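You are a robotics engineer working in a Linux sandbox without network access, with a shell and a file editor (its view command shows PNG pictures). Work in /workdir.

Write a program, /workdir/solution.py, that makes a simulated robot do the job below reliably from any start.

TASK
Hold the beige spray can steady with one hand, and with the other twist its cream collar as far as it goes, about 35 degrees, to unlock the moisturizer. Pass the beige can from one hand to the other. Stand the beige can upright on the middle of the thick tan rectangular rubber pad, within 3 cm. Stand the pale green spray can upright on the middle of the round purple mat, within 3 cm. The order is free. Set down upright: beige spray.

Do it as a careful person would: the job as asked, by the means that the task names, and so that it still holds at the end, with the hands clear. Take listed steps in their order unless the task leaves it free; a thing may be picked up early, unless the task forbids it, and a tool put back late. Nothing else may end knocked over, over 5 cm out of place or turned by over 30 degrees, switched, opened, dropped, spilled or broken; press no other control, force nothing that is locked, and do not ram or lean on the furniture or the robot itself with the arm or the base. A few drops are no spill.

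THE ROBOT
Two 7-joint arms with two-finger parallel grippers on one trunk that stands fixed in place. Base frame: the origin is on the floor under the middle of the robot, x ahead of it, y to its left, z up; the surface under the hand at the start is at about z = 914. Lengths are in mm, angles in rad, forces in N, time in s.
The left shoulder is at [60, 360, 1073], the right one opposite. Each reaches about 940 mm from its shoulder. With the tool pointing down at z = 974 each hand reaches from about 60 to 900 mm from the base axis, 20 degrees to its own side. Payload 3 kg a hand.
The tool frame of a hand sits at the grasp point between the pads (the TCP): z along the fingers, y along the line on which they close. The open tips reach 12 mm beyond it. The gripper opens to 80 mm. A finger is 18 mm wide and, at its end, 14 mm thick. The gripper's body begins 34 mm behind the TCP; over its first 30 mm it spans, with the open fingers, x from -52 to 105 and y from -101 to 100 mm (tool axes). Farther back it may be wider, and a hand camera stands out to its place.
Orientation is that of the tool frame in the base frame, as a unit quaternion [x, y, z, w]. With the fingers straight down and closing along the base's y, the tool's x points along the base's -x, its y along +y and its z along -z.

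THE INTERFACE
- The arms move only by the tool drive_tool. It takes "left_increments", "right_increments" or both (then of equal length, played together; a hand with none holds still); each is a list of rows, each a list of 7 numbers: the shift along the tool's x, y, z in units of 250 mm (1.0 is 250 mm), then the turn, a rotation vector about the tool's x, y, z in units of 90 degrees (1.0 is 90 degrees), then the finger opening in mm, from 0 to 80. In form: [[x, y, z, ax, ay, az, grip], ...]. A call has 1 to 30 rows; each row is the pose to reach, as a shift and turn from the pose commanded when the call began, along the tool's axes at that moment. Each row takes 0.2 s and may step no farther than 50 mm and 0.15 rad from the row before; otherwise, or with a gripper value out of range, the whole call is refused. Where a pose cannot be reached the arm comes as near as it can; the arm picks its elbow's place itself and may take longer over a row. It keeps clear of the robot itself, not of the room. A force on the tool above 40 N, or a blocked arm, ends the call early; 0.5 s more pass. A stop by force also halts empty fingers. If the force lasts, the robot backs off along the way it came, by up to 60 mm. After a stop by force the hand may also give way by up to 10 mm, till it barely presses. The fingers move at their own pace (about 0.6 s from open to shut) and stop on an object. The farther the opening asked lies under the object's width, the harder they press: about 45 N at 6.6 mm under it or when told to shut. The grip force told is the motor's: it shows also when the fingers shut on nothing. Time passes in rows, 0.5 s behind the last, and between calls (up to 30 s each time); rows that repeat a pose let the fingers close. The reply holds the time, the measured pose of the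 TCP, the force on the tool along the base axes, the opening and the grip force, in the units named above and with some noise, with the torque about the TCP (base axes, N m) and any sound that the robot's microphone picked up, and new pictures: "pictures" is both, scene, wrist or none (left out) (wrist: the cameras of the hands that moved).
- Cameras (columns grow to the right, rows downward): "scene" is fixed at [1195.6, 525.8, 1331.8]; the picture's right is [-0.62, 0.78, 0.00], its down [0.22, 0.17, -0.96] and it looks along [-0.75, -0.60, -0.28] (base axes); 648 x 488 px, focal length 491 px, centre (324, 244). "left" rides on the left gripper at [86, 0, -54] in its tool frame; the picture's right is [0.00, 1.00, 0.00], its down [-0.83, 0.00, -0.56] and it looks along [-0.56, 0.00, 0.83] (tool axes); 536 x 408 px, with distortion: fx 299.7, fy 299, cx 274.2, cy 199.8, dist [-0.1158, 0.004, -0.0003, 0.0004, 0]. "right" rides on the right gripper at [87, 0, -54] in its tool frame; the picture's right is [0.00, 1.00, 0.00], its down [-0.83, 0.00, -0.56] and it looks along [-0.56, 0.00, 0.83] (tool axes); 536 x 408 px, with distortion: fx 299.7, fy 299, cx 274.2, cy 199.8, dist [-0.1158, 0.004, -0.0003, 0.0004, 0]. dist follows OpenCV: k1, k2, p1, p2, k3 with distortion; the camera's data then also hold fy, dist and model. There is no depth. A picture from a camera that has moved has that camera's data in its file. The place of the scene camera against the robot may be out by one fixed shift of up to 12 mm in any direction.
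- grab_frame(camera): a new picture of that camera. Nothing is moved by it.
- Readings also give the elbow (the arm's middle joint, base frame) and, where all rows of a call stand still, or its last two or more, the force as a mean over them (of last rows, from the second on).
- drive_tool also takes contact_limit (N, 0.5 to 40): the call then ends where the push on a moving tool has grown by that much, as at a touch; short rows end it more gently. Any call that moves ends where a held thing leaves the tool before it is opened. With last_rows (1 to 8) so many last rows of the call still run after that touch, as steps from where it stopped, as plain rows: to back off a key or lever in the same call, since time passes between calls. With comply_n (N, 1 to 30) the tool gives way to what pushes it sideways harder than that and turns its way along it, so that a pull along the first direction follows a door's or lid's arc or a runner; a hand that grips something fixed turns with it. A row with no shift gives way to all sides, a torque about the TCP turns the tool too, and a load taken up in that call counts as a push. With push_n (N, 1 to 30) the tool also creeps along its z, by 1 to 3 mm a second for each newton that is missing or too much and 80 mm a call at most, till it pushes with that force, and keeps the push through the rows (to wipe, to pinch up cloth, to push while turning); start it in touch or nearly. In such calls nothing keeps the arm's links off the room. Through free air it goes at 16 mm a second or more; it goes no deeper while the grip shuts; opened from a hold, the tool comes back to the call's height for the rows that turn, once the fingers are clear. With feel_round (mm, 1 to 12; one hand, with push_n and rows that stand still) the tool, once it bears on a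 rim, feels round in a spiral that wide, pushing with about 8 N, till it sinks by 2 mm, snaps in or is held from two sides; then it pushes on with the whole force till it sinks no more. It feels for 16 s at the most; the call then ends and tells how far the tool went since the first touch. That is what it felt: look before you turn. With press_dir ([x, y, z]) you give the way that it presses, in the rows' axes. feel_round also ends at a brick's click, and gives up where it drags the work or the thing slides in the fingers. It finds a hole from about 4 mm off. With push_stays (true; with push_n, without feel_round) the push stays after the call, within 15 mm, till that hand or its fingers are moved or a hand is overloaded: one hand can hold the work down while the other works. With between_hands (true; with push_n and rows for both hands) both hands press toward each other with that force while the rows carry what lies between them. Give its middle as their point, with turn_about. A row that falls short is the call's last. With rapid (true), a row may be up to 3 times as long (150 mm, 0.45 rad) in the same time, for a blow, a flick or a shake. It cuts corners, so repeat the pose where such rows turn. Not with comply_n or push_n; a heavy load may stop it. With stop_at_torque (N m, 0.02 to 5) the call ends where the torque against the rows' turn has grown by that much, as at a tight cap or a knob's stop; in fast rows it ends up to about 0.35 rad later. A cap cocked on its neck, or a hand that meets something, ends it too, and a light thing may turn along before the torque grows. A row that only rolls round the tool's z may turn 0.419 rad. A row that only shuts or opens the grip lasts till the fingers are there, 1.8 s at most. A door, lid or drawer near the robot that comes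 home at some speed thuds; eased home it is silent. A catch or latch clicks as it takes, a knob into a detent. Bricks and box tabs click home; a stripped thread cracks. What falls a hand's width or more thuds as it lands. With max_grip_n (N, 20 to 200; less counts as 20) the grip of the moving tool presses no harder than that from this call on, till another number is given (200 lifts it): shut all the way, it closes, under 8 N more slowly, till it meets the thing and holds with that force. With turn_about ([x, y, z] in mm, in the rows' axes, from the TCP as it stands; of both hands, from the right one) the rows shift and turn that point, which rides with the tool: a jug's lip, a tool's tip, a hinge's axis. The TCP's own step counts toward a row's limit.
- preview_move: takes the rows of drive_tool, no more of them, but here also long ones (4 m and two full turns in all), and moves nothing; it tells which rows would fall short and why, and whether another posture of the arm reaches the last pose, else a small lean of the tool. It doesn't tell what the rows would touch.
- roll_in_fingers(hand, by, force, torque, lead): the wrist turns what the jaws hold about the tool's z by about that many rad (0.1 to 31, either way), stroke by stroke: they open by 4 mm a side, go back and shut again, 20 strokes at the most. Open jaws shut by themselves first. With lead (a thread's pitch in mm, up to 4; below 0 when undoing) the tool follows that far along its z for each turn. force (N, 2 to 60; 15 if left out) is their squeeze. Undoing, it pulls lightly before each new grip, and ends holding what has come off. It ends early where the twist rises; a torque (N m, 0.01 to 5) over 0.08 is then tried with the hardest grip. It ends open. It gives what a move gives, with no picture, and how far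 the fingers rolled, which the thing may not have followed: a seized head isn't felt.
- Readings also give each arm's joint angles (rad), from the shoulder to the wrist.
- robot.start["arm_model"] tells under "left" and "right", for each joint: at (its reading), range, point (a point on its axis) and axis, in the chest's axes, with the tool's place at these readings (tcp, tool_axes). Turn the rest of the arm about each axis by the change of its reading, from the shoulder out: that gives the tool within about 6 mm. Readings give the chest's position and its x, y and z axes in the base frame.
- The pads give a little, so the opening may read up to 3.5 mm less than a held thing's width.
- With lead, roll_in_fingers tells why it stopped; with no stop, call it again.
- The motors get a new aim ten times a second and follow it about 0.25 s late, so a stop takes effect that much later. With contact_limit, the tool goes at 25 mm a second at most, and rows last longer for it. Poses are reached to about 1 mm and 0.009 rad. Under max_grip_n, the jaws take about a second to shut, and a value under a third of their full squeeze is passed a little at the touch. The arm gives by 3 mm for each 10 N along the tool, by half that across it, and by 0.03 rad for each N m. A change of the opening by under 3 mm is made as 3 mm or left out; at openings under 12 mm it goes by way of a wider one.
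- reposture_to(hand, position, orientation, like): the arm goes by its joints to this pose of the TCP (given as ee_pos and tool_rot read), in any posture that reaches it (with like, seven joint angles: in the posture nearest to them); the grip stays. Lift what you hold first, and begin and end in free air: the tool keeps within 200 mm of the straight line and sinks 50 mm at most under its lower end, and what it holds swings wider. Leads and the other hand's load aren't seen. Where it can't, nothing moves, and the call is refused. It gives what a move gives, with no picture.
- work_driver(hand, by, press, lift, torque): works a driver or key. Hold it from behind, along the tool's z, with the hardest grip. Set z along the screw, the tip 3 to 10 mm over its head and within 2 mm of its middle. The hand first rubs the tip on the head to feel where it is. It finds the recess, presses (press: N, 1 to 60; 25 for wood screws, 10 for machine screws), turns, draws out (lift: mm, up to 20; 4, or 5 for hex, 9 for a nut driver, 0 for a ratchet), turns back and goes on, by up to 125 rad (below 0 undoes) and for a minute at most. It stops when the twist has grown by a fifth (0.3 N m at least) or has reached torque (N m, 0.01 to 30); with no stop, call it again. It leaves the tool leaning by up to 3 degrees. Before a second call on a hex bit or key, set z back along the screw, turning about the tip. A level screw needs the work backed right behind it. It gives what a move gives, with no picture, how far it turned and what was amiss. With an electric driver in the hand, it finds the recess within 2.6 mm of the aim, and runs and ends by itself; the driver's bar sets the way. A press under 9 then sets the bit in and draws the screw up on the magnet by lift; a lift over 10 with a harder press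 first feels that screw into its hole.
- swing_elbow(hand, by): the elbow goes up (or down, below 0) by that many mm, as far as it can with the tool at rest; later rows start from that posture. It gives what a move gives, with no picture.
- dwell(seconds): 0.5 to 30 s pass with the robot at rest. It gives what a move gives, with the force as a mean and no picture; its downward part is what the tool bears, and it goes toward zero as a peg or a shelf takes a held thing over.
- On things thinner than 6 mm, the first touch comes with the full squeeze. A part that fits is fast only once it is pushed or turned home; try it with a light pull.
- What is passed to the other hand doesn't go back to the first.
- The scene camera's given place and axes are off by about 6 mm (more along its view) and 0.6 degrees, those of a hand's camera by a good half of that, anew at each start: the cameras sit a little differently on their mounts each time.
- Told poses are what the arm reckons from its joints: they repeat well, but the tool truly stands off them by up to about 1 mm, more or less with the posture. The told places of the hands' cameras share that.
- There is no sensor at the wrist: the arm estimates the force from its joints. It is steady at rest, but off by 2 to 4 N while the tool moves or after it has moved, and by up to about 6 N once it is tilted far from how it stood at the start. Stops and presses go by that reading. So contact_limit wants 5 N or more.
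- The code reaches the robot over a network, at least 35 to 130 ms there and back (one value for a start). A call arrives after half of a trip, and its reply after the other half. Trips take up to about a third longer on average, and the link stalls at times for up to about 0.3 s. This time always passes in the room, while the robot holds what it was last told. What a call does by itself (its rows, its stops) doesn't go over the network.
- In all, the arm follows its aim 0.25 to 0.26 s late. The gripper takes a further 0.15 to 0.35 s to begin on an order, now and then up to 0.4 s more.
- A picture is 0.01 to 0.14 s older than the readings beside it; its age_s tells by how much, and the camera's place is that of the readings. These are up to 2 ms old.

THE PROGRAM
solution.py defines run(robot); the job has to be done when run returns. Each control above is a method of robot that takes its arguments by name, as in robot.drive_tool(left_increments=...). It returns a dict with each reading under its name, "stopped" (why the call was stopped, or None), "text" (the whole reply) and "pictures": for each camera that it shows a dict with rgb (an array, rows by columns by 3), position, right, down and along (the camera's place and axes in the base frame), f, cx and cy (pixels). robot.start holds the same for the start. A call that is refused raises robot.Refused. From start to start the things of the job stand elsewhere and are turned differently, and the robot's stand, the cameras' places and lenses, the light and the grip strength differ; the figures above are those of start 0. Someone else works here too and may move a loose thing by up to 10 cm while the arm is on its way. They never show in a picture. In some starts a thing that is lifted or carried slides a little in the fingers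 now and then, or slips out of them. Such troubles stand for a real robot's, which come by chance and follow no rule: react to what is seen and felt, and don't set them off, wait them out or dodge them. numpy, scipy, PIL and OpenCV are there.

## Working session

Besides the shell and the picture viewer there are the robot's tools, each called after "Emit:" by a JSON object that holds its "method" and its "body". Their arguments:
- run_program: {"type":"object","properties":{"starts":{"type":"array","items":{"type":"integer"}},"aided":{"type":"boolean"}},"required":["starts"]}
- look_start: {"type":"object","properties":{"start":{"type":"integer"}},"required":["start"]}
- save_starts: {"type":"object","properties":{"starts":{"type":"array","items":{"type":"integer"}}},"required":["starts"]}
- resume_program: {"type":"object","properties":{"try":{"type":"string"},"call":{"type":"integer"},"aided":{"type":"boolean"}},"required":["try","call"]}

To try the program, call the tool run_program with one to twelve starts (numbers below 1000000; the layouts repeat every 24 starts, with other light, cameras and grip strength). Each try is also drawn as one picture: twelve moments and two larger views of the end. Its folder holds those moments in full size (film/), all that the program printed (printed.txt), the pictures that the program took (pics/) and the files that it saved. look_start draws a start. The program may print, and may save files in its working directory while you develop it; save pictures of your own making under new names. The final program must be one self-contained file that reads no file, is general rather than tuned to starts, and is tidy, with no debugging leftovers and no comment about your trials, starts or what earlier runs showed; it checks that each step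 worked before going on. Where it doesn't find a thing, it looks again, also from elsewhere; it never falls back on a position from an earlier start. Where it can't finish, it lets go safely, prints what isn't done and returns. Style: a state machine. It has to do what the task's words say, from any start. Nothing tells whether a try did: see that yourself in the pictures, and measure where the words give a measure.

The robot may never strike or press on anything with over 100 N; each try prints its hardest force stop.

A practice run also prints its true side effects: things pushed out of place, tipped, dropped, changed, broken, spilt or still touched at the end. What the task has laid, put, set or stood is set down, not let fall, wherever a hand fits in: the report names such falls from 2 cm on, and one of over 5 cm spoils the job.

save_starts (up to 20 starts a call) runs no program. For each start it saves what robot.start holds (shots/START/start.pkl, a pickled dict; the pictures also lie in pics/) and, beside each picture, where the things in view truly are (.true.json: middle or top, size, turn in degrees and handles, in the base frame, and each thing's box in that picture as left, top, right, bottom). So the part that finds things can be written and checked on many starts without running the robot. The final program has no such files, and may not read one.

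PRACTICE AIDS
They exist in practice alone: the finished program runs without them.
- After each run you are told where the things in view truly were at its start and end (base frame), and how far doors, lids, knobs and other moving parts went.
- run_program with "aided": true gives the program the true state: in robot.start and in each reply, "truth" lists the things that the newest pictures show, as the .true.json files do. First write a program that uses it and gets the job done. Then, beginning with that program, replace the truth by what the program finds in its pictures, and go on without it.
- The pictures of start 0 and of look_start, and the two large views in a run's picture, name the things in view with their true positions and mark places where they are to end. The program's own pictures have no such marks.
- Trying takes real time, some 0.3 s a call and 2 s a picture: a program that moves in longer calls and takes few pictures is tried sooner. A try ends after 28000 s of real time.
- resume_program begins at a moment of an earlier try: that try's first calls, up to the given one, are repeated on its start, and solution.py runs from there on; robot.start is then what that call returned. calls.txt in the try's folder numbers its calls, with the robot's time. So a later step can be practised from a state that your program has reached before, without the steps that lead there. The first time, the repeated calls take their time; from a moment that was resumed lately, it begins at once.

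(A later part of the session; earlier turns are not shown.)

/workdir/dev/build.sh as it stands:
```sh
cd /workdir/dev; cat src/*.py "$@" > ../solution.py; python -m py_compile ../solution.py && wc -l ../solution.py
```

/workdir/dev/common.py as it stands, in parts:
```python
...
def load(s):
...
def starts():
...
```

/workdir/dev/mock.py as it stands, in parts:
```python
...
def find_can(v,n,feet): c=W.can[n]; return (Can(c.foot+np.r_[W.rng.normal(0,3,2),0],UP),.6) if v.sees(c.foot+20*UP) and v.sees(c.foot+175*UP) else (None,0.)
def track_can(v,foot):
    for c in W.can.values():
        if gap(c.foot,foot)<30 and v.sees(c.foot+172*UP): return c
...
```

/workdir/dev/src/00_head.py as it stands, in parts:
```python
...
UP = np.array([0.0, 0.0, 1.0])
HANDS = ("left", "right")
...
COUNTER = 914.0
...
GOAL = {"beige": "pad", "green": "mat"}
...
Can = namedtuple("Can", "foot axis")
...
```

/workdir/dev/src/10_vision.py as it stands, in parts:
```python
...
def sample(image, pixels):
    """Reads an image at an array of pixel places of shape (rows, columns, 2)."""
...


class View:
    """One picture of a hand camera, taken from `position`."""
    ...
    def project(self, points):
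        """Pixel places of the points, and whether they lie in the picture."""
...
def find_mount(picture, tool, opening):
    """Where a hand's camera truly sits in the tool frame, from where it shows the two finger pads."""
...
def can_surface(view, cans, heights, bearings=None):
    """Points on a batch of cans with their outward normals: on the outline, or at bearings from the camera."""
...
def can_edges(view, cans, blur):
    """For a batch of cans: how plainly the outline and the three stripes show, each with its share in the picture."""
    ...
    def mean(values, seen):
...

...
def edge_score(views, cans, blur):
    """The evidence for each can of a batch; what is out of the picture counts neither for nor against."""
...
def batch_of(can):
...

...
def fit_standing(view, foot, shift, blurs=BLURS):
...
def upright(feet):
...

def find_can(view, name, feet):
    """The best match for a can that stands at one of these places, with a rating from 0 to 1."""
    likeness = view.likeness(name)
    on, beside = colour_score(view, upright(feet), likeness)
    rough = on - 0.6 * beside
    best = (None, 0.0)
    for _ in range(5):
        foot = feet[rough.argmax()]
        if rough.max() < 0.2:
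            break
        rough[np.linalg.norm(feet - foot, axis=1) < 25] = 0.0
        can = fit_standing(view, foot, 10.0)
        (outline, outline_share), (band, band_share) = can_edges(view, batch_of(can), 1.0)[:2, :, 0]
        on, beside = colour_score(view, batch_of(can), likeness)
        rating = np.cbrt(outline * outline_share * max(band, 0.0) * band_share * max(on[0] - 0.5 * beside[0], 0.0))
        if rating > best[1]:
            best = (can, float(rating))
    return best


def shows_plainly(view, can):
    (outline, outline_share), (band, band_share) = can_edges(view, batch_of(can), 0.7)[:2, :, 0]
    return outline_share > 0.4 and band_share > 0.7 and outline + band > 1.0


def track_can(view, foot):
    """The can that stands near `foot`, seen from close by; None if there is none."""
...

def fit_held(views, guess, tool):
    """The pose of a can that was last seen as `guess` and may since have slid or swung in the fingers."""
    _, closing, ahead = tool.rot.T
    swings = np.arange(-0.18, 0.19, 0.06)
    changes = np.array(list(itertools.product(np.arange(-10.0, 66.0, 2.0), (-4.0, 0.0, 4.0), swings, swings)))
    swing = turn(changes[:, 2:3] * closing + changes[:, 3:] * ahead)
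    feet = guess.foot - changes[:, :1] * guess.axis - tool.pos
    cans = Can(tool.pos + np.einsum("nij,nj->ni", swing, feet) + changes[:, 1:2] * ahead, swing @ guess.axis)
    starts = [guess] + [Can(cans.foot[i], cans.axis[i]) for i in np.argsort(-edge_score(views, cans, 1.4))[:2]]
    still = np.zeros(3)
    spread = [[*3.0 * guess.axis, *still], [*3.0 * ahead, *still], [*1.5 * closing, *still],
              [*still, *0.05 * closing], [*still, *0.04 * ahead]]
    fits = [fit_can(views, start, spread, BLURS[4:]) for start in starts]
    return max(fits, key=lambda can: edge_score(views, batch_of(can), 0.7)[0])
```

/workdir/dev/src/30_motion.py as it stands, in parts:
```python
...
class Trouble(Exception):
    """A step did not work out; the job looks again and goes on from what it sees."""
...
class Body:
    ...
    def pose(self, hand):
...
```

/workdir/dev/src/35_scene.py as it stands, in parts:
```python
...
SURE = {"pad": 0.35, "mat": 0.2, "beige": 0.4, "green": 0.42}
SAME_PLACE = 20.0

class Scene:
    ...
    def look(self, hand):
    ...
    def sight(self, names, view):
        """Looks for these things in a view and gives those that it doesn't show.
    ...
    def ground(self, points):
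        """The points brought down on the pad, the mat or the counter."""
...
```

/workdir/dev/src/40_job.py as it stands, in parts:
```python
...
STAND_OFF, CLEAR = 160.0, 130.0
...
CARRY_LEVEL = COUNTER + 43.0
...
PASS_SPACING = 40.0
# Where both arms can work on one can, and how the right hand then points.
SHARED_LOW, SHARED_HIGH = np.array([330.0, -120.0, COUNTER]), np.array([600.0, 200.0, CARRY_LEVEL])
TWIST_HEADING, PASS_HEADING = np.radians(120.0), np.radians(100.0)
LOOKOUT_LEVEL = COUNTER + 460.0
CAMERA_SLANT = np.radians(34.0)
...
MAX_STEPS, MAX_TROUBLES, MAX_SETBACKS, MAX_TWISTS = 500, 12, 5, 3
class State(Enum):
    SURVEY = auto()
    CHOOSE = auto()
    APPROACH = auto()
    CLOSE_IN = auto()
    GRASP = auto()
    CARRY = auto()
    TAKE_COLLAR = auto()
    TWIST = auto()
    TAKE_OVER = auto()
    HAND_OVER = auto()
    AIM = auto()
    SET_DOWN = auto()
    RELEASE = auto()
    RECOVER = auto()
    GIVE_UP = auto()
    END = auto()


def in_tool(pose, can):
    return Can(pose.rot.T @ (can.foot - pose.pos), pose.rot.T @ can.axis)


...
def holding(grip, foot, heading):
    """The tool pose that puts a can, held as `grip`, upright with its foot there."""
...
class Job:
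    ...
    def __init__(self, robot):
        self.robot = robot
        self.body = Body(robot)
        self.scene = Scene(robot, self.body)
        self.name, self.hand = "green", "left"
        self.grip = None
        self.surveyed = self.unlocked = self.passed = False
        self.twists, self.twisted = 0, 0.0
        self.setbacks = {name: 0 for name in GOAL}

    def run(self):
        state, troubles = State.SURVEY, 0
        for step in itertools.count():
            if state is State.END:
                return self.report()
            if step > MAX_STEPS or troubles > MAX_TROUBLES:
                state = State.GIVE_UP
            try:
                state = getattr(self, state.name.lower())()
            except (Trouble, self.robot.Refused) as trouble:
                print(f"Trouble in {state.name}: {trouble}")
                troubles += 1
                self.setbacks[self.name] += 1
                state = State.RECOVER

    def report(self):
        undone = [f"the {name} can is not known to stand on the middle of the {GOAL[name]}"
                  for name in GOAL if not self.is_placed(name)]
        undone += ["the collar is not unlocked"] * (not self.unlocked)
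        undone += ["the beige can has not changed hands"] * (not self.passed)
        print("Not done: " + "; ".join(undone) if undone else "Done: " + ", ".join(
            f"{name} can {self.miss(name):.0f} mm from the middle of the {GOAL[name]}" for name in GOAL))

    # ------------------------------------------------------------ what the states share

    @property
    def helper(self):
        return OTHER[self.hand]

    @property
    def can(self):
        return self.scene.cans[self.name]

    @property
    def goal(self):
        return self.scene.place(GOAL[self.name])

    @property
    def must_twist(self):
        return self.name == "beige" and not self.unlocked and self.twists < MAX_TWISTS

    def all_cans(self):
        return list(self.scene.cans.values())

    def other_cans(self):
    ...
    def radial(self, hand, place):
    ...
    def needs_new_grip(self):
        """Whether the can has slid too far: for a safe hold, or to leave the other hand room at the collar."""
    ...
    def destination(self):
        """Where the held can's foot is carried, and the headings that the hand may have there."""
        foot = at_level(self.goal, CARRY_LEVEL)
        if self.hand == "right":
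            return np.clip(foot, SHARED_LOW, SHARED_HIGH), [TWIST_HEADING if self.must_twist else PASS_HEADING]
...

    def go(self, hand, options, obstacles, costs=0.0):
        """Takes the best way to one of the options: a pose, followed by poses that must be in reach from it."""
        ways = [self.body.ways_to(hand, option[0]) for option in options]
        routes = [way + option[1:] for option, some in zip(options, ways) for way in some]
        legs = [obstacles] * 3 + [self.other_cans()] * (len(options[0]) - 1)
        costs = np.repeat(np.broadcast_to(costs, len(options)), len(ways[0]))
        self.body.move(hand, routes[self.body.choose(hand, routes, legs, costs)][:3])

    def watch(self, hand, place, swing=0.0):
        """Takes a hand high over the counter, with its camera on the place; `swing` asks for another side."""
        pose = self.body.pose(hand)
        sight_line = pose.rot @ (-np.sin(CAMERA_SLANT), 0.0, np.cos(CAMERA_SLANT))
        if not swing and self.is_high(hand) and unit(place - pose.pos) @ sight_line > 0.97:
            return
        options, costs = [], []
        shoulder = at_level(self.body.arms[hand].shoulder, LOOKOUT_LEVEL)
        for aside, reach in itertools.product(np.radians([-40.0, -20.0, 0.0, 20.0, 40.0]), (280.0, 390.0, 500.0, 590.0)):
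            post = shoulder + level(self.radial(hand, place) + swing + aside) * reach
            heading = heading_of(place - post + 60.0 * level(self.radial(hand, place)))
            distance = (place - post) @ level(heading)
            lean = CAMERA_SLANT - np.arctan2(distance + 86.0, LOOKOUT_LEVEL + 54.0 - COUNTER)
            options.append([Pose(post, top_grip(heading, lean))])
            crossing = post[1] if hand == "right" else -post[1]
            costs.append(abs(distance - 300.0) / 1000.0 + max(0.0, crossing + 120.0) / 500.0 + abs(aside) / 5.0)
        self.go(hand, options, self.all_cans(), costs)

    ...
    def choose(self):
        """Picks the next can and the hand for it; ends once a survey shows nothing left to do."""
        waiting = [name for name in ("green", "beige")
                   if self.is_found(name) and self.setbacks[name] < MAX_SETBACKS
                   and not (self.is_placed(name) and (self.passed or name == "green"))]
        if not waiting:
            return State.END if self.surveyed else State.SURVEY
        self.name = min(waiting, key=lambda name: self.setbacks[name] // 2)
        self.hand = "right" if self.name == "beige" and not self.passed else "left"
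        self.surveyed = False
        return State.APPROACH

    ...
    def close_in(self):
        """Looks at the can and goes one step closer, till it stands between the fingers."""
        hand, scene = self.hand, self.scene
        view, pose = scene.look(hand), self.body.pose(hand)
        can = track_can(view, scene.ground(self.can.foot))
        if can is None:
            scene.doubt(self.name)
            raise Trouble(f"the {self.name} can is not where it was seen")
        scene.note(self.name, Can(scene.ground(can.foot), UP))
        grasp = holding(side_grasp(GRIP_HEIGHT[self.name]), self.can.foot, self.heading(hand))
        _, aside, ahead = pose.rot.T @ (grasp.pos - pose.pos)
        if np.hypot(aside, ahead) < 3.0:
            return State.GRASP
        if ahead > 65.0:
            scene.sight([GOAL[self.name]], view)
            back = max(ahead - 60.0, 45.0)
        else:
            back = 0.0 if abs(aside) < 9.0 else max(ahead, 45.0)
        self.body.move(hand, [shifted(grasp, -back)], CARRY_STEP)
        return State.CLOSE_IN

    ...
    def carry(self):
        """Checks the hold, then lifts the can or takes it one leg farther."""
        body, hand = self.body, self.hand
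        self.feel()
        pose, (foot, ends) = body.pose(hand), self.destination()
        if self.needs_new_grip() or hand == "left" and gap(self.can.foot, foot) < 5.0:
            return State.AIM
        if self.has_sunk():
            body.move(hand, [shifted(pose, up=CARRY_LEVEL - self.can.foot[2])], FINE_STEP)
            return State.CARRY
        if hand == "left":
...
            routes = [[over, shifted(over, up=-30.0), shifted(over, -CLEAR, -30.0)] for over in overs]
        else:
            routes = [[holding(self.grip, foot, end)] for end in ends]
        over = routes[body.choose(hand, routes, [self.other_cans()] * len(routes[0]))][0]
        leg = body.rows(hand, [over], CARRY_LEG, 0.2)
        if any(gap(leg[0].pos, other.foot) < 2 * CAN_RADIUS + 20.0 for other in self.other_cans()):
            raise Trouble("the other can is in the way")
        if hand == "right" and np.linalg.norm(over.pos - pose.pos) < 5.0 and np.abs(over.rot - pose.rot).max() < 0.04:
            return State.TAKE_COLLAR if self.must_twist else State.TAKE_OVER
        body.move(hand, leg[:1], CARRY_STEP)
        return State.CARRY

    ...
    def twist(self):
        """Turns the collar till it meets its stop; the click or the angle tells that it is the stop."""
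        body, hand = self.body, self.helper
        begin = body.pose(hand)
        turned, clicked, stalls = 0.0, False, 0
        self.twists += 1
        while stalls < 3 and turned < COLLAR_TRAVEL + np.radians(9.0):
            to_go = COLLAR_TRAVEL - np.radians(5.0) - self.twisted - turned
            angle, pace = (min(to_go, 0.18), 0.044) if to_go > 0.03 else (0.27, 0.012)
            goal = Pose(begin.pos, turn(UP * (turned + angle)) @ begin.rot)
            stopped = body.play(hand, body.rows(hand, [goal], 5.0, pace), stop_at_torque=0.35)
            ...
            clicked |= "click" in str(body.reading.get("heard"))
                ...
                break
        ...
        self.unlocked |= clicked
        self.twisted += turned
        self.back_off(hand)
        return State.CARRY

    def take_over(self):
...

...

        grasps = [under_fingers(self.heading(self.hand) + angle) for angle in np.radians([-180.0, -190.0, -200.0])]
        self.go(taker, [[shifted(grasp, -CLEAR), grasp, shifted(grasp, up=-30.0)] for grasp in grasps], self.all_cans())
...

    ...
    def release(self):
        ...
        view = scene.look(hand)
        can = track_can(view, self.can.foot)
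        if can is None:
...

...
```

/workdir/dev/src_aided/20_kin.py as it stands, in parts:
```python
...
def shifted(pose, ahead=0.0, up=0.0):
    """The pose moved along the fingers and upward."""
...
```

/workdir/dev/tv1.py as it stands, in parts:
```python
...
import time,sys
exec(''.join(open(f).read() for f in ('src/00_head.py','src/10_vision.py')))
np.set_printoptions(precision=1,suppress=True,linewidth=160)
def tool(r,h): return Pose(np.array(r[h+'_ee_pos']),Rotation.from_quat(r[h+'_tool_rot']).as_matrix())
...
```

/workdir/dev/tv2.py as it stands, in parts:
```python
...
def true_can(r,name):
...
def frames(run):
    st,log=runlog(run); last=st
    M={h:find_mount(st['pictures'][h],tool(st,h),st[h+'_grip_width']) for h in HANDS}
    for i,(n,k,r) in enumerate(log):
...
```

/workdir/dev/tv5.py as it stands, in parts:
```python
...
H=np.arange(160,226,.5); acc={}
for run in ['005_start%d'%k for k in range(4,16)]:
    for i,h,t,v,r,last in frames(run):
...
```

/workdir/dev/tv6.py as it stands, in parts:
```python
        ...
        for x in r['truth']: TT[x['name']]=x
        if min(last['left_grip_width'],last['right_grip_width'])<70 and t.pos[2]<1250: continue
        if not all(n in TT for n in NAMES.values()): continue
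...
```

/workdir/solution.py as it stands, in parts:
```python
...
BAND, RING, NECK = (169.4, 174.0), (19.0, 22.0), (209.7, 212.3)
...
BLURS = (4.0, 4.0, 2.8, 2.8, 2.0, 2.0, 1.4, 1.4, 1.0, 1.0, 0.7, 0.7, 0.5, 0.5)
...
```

View /workdir/view/sheet.png

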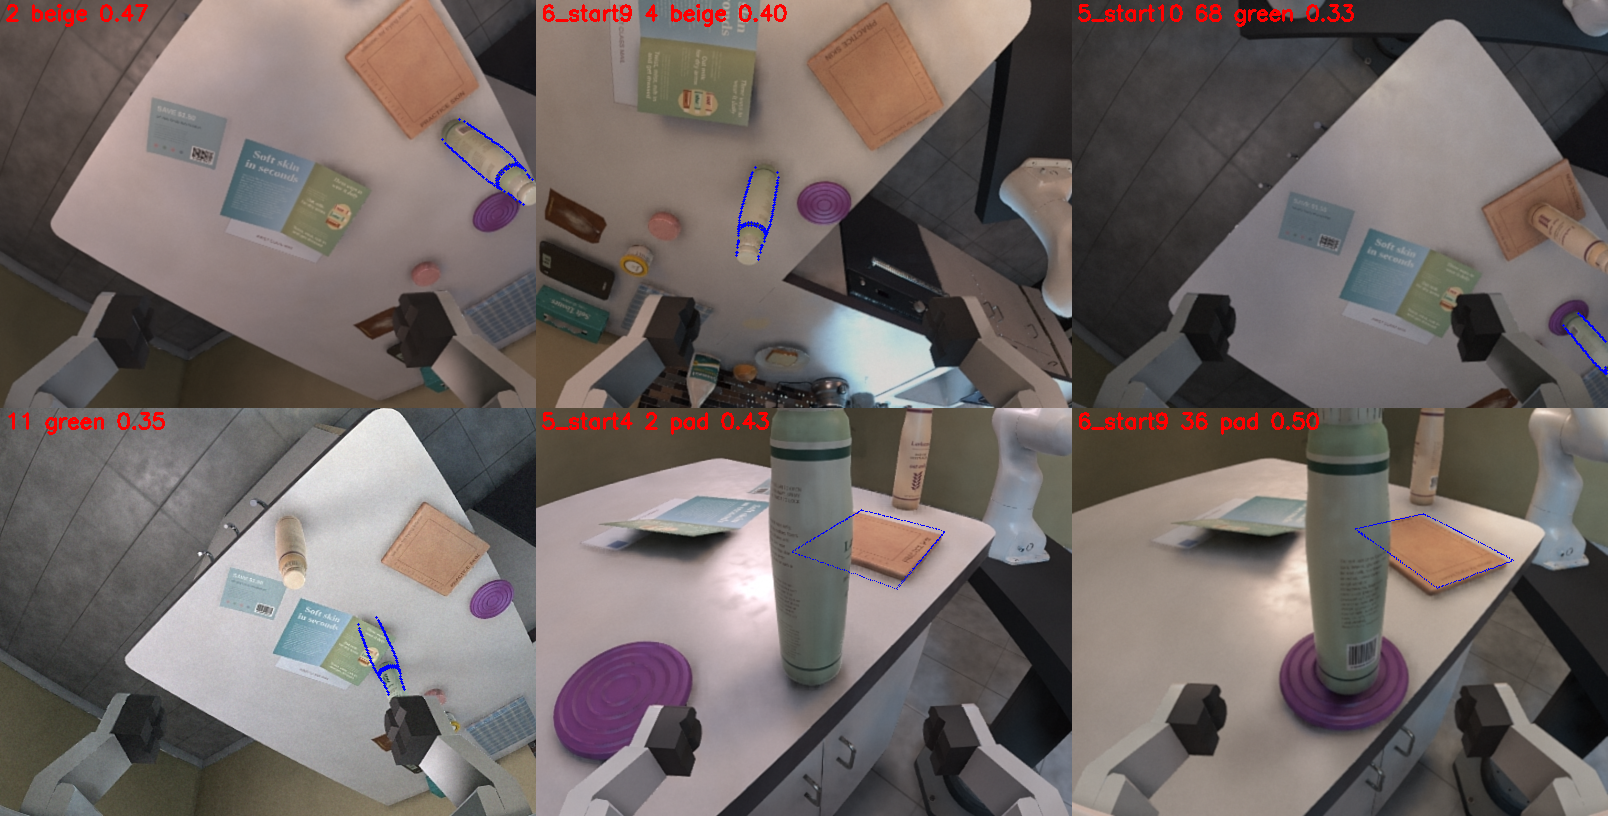

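```bash
cd /workdir/dev; cat > tv8.py <<'E'
from tv2 import *
R={}
def feat(v,c,n,tag):
    c=fit_standing(v,c.foot,3.,BLURS[4:]); E=can_edges(v,batch_of(c),1.)[...,0]
    if E[1,1]<.9 or E[1,0]<.3: return
    o=[]
    for hs in (np.repeat(np.linspace(40,160,6),3),np.repeat(np.mean(BAND),9)):
        P,_=can_surface(v,batch_of(c),hs,np.resize(np.linspace(-.6,.6,3 if len(hs)>9 else 9),len(hs))); px,seen=v.project(P)
        o+=list(np.median(sample(v.hue,px)[seen],0))+[np.median(sample(v.colour,px)[seen][:,0])]
    R.setdefault((n,'far' if np.linalg.norm(c.foot-v.position)>400 else 'near'),[]).append(o)
for s in starts():
    d,T=load(s)
    for h in HANDS:
        t=tool(d,h); v=View(d['pictures'][h],t.pos+t.rot@find_mount(d['pictures'][h],t,80))
        for n in GOAL:
            if T[NAMES[n]]['boxes'].get(h): feat(v,Can(np.array(T[NAMES[n]]['centre'])-95.3*UP,UP),n,s)
for run in ['005_start%d'%k for k in (6,7,8,10,11,13,14,15)]+['006_start%d'%k for k in (4,5,9,12)]:
    for i,h,t,v,r,last in frames(run):
        if min(last['left_grip_width'],last['right_grip_width'])<70: continue
        for n in GOAL:
            c=true_can(r,n)
            if c is not None and c.foot[2]<930: feat(v,c,n,run)
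np.set_printoptions(precision=2)
for k,a in sorted(R.items()):
    a=np.array(a); print(k,len(a))
    for j,nm in enumerate(('body rg','body gb','raw','band rg','band gb','raw')): print('   ',nm,np.percentile(a[:,j],[0,5,50,95,100]))
    print('    sum',np.percentile(a[:,0]+a[:,3],[0,5,50,95,100]))
E
python tv8.py
```

```text
('beige', 'far') 79
    body rg [0.01 0.03 0.08 0.15 0.17]
    body gb [0.06 0.07 0.12 0.16 0.17]
    raw [0.03 0.08 0.14 0.22 0.27]
    band rg [0.04 0.08 0.15 0.22 0.25]
    band gb [-0.08 -0.05  0.05  0.09  0.13]
    raw [0.07 0.14 0.23 0.34 0.37]
    sum [0.05 0.12 0.23 0.35 0.39]
('beige', 'near') 49
    body rg [0.01 0.03 0.1  0.15 0.16]
    body gb [-0.    0.05  0.1   0.15  0.16]
    raw [0.04 0.07 0.16 0.26 0.27]
    band rg [0.11 0.16 0.35 0.42 0.45]
    band gb [-0.24 -0.22 -0.18 -0.13 -0.11]
    raw [0.17 0.21 0.41 0.5  0.51]
    sum [0.17 0.21 0.44 0.55 0.59]
('green', 'far') 121
    body rg [-0.14 -0.1  -0.06 -0.03 -0.01]
    body gb [0.03 0.05 0.08 0.1  0.12]
    raw [-0.11 -0.06 -0.01  0.07  0.13]
    band rg [-0.33 -0.22 -0.12 -0.08 -0.05]
    band gb [0.04 0.05 0.08 0.11 0.13]
    raw [-0.31 -0.24 -0.09  0.02  0.08]
    sum [-0.41 -0.3  -0.18 -0.12 -0.06]
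('green', 'near') 52
    body rg [-0.19 -0.13 -0.09 -0.02 -0.01]
    body gb [-0.02  0.    0.04  0.08  0.08]
    raw [-0.11 -0.08 -0.02  0.04  0.06]
    band rg [-0.52 -0.5  -0.44 -0.3  -0.26]
    band gb [-0.01  0.    0.05  0.09  0.1 ]
    raw [-0.49 -0.48 -0.38 -0.24 -0.19]
    sum [-0.68 -0.59 -0.54 -0.36 -0.29]
```

```bash
cd /workdir/dev; python - <<'E'
s=open('src/10_vision.py').read()
s=s.replace('''def find_can(view, name, feet):''','''def which_can(view, can):
    """Tells the cans apart by their bands: the beige can's is purple, the green can's is dark green."""
    points, _ = can_surface(view, batch_of(can), np.full(9, np.mean(BAND)), np.linspace(-0.6, 0.6, 9))
    return "beige" if np.median(sample(view.hue, view.project(points)[0])[..., 0]) > 0.0 else "green"


def find_can(view, name, feet):''')
s=s.replace('        if rating > best[1]:\n            best = (can','        if rating > best[1] and which_can(view, can) == name:\n            best = (can')
a=s.index('def shows_plainly'); b=s.index('def fit_held')
s=s[:a]+'''def track_can(view, name, foot):
    """This can as it stands near `foot`, seen from close by; None if it isn't there."""
    steps = np.arange(-27.0, 27.1, 3.0)
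    feet = foot + np.array(list(itertools.product(steps, steps, [0.0])))
    can = fit_standing(view, feet[edge_score([view], upright(feet), 2.0).argmax()], 3.0, BLURS[4:])
    (outline, outline_share), (band, band_share) = can_edges(view, batch_of(can), 0.7)[:2, :, 0]
    plain = outline_share > 0.4 and band_share > 0.7 and outline + band > 1.0
    return can if plain and which_can(view, can) == name else None


'''+s[b:]
open('src/10_vision.py','w').write(s)
s=open('src/35_scene.py').read()
s=s.replace('SAME_PLACE = 20.0','SAME_PLACE = 16.0')
open('src/35_scene.py','w').write(s)
s=open('src/40_job.py').read()
s=s.replace('''        view, pose = scene.look(hand), self.body.pose(hand)
        can = track_can(view, scene.ground(self.can.foot))''','''        pose = self.body.pose(hand)
        can = track_can(scene.look(hand), self.name, scene.ground(self.can.foot))''')
s=s.replace('            scene.sight([GOAL[self.name]], view)\n            back','            back')
s=s.replace('track_can(view, self.can.foot)','track_can(view, self.name, self.can.foot)')
open('src/40_job.py','w').write(s)
s=open('mock.py').read()
s=s.replace('def track_can(v,foot):','def track_can(v,name,foot):')
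open('mock.py','w').write(s)
s=open('tv2.py').read()
s=s.replace('track_can(v,','track_can(v,name,')
open('tv2.py','w').write(s)
E
export OMP_NUM_THREADS=1; python mock.py s "range(48)" > /tmp/a.txt 2>&1 & python mock.py m "range(48)" > /tmp/b.txt 2>&1; wait; grep -c " ok " /tmp/a.txt /tmp/b.txt; cat /tmp/a.txt /tmp/b.txt | grep -E "FAIL|MISS|RAM|DROP|: |Error" | cut -c1-420
```

```text
/tmp/a.txt:48
/tmp/b.txt:45
7 FAIL cpu3 t198 steps118 pics104 m0.60 ease 0.90@TAKE_COLLAR move green [821. 299.] move mat [622. 352.] move beige [ 441. -289.] move pad [620. 143.] TAKE_OVER: the left arm has no clear way|TAKE_OVER: the left arm has no clear way|TAKE_OVER: the left arm has no clear way|TAKE_OVER: the left arm has no clear way|Not done: the beige can is not known to stand on the middle of the pad; the beige can has not changed ha
9 FAIL cpu3 t178 steps108 pics94 m0.51 ease 0.90@TAKE_COLLAR move mat [560. 220.] move beige [ 412. -326.] move pad [585. -29.] TAKE_OVER: the left arm has no clear way|TAKE_OVER: the left arm has no clear way|TAKE_OVER: the left arm has no clear way|TAKE_OVER: the left arm has no clear way|Not done: the beige can has not changed hands
39 FAIL cpu4 t181 steps89 pics95 m0.34 ease 0.43@TAKE_COLLAR move green [681. 167.] move mat [985.  36.] move beige [ 603. -339.] move pad [473. -78.] CARRY: the left arm has no clear way|APPROACH: the left arm has no clear way|APPROACH: the left arm has no clear way|APPROACH: the left arm has no clear way|Not done: the green can is not known to stand on the middle of the mat
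```

```bash
cd /workdir/dev; python - <<'E'
s=open('src/40_job.py').read()
s=s.replace('''# Where both arms can work on one can, and how the right hand then points.
SHARED_LOW, SHARED_HIGH = np.array([330.0, -120.0, COUNTER]), np.array([600.0, 200.0, CARRY_LEVEL])
TWIST_HEADING, PASS_HEADING = np.radians(120.0), np.radians(100.0)
''','''# Where both arms can work on one can, and the ways to offer it to the left hand, best first:
# (the right hand's heading in degrees, a shift from the pad's middle toward the right).
SHARED_LOW, SHARED_HIGH = np.array([330.0, -120.0, COUNTER]), np.array([600.0, 200.0, CARRY_LEVEL])
TWIST_OFFERS = [(120, 0.0), (100, 0.0), (135, 0.0), (120, 60.0), (100, 60.0)]
PASS_OFFERS = [(100, 0.0), (120, 0.0), (135, 0.0), (80, 0.0), (120, 60.0), (100, 60.0), (120, 120.0)]
''')
s=s.replace('''        self.twists, self.twisted = 0, 0.0
''','''        self.twists, self.twisted = 0, 0.0
        self.offer = 0
''')
s=s.replace('''    @property
    def must_twist(self):
        return self.name == "beige" and not self.unlocked and self.twists < MAX_TWISTS
''','''    @property
    def must_pass(self):
        return self.name == "beige" and not self.passed

    @property
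    def must_twist(self):
        return self.must_pass and not self.unlocked and self.twists < MAX_TWISTS

    @property
    def offers(self):
        return TWIST_OFFERS if self.must_twist else PASS_OFFERS
''')
s=s.replace('''        if self.hand == "right":
            return np.clip(foot, SHARED_LOW, SHARED_HIGH), [TWIST_HEADING if self.must_twist else PASS_HEADING]
        return foot, self.radial("left", foot) + np.radians(np.arange(-105, 16, 15))
''','''        if self.must_pass:
            heading, shift = self.offers[self.offer % len(self.offers)]
            return np.clip(foot - (0.0, shift, 0.0), SHARED_LOW, SHARED_HIGH), [np.radians(heading)]
        inward = -1.0 if self.hand == "left" else 1.0
        return foot, self.radial(self.hand, foot) + inward * np.radians(np.arange(-15, 106, 15))

    def offer_otherwise(self):
        """After the arms found no way to meet: goes on to the next way of offering the can."""
        self.offer += 1
        if self.offer % len(self.offers) == 0:
            raise Trouble("the hands find no way to meet")
        return State.CARRY
''')
s=s.replace('''        self.hand = "right" if self.name == "beige" and not self.passed else "left"
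''','''        other_hand = self.name == "green" and self.setbacks["green"] == 3
        self.hand = "right" if self.must_pass or other_hand else "left"
''')
s=s.replace('if self.needs_new_grip() or hand == "left" and gap','if self.needs_new_grip() or not self.must_pass and gap')
s=s.replace('''        if hand == "left":
            overs = [holding(self.grip, foot, end) for end in ends]
            routes = [[over, shifted(over, up=-30.0), shifted(over, -CLEAR, -30.0)] for over in overs]
        else:
            routes = [[holding(self.grip, foot, end)] for end in ends]
        over = routes[body.choose(hand, routes, [self.other_cans()] * len(routes[0]))][0]
''','''        overs = [holding(self.grip, foot, end) for end in ends]
        routes = [[over, shifted(over, up=-30.0), shifted(over, -CLEAR, -30.0)] for over in overs]
        over = overs[body.choose(hand, routes, [self.other_cans()] * (1 if self.must_pass else 3))]
''')
s=s.replace('if hand == "right" and np.linalg.norm(over.pos','if self.must_pass and np.linalg.norm(over.pos')
s=s.replace('np.radians([-180.0, -190.0, -200.0])','np.radians(np.arange(160, 201, 10))')
s=s.replace('''            except (Trouble, self.robot.Refused) as trouble:
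''','''            except (Trouble, self.robot.Refused) as trouble:
''')
# no way while offering: next offer
s=s.replace('''    def offer_otherwise(self):
        """After the arms found no way to meet: goes on to the next way of offering the can."""
        self.offer += 1
        if self.offer % len(self.offers) == 0:
            raise Trouble("the hands find no way to meet")
        return State.CARRY
''','').replace('''np.arange(-15, 106, 15))

''','''np.arange(-15, 106, 15))
''')
s=s.replace('''                print(f"Trouble in {state.name}: {trouble}")
                troubles += 1
                self.setbacks[self.name] += 1
                state = State.RECOVER
''','''                print(f"Trouble in {state.name}: {trouble}")
                if isinstance(trouble, NoWay) and state in OFFERING and self.next_offer():
                    state = State.CARRY
                else:
                    troubles += 1
                    self.setbacks[self.name] += 1
                    state = State.RECOVER
''')
s=s.replace('''    END = auto()

''','''    END = auto()


OFFERING = (State.CARRY, State.TAKE_COLLAR, State.TAKE_OVER)

''')
s=s.replace('''    def go(self, hand, options''','''    def next_offer(self):
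        """Goes on to another way of offering the can to the left hand; tells whether one was left."""
        self.offer += 1
        return self.must_pass and self.offer % len(self.offers) > 0

    def go(self, hand, options''')
s=s.replace('''        self.twisted += turned
''','''        self.twisted += turned
        self.offer = 0
''')
s=s.replace('''        self.surveyed = False
        return State.APPROACH''','''        self.surveyed, self.offer = False, 0
        return State.APPROACH''')
open('src/40_job.py','w').write(s)
E
export OMP_NUM_THREADS=1; python mock.py m "range(0,100)" > /tmp/a.txt 2>&1 & python mock.py ms "range(100,190)" > /tmp/b.txt 2>&1; wait; grep -c " ok " /tmp/a.txt /tmp/b.txt; cat /tmp/a.txt /tmp/b.txt | grep -E "FAIL|MISS|RAM|DROP|: |Error" | sed 's/ arm has no clear way/ NW/g; s/slip[0-9]*@[A-Z_]* *//g'| cut -c1-360
```

```text
/tmp/a.txt:96
/tmp/b.txt:83
9 FAIL cpu3 t192 steps103 pics99 m0.16 ease 0.35@APPROACH move mat [560. 220.] move beige [ 412. -326.] move pad [585. -29.] CARRY: the left NW|CARRY: the left NW|CARRY: the left NW|CARRY: the left NW|Not done: the beige can is not known to stand on the middle of the pad
39 FAIL cpu4 t178 steps89 pics94 m0.34 ease 0.43@TAKE_COLLAR move green [681. 167.] move mat [985.  36.] move beige [ 603. -339.] move pad [473. -78.] CARRY: the left NW|APPROACH: the left NW|APPROACH: the right NW|APPROACH: the left NW|Not done: the green can is not known to stand on the middle of the mat
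57 FAIL cpu4 t190 steps107 pics102 m0.16 ease 0.36@APPROACH move mat [571. 159.] move pad [562. -55.] CARRY: the left NW|CARRY: the left NW|CARRY: the left NW|CARRY: the left NW|CARRY: the left NW|Not done: the beige can is not known to stand on the middle of the pad
63 FAIL cpu5 t179 steps91 pics95 m0.36 ease 0.53@TAKE_COLLAR move green [537. 229.] move mat [977.  47.] move beige [ 638. -219.] move pad [ 433. -137.] CARRY: the left NW|APPROACH: the left NW|APPROACH: the right NW|APPROACH: the left NW|Not done: the green can is not known to stand on the middle of the mat
100 FAIL cpu5 t337 steps294 pics248 m0.04 ease 0.08@AIM move mat [709. 293.] move beige [ 448. -271.] move pad [622. -42.] slip-1@CARRY slip-1 TAKE_OVER: the left NW|TAKE_OVER: the left NW|TAKE_OVER: the left NW|TAKE_OVER: the left NW|TAKE_OVER: the left NW|TAKE_OVER: the left NW|TAKE_OVER: the left NW|TAKE_OVER: th
107 FAIL cpu4 t163 steps77 pics76 m0.73 ease 0.81@TAKE_OVER move green [974.  35.] move beige [ 584. -249.] move pad [518. 103.] APPROACH: the left NW|APPROACH: the left NW|APPROACH: the right NW|APPROACH: the left NW|Not done: the green can is not known to stand on the middle of the mat
111 FAIL cpu4 t181 steps90 pics95 m0.34 ease 0.40@TAKE_COLLAR move green [693. 165.] move mat [953. -14.] move beige [ 655. -253.] move pad [ 468. -156.] CARRY: the left NW|APPROACH: the left NW|APPROACH: the right NW|APPROACH: the left NW|Not done: the green can is not known to stand on the middle of the mat
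131 FAIL cpu4 t160 steps91 pics89 m0.56 ease 0.81@TAKE_OVER move green [980.  34.] move beige [ 470. -312.] move pad [460.  71.] APPROACH: the left NW|APPROACH: the left NW|APPROACH: the right NW|APPROACH: the left NW|Not done: the green can is not known to stand on the middle of the mat
155 FAIL cpu4 t134 steps73 pics78 m0.54 ease 0.73@TAKE_COLLAR move green [980.  47.] move beige [ 551. -317.] move pad [624.  60.] APPROACH: the left NW|APPROACH: the left NW|APPROACH: the right NW|APPROACH: the left NW|Not done: the green can is not known to stand on the middle of the mat
159 FAIL cpu5 t196 steps92 pics99 m0.27 ease 0.63@CARRY move green [615. 278.] move mat [970.  26.] slip-1@RELEASE move beige [ 580. -191.] move pad [ 336. -158.] CARRY: the left NW|APPROACH: the left NW|APPROACH: the right NW|APPROACH: the left NW|Not done: the green can is not known to stand on the middle of the mat
179 FAIL cpu4 t132 steps72 pics76 m0.46 ease 0.90@TAKE_COLLAR move green [971.  66.] move beige [ 529. -364.] move pad [610.  55.] APPROACH: the left NW|APPROACH: the left NW|APPROACH: the right NW|APPROACH: the left NW|Not done: the green can is not known to stand on the middle of the mat
```

```bash
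cd /workdir/dev; sh build.sh devwrap.py; rm -rf ../runs/003* ../runs/004*
```

```text
1193 ../solution.py
```

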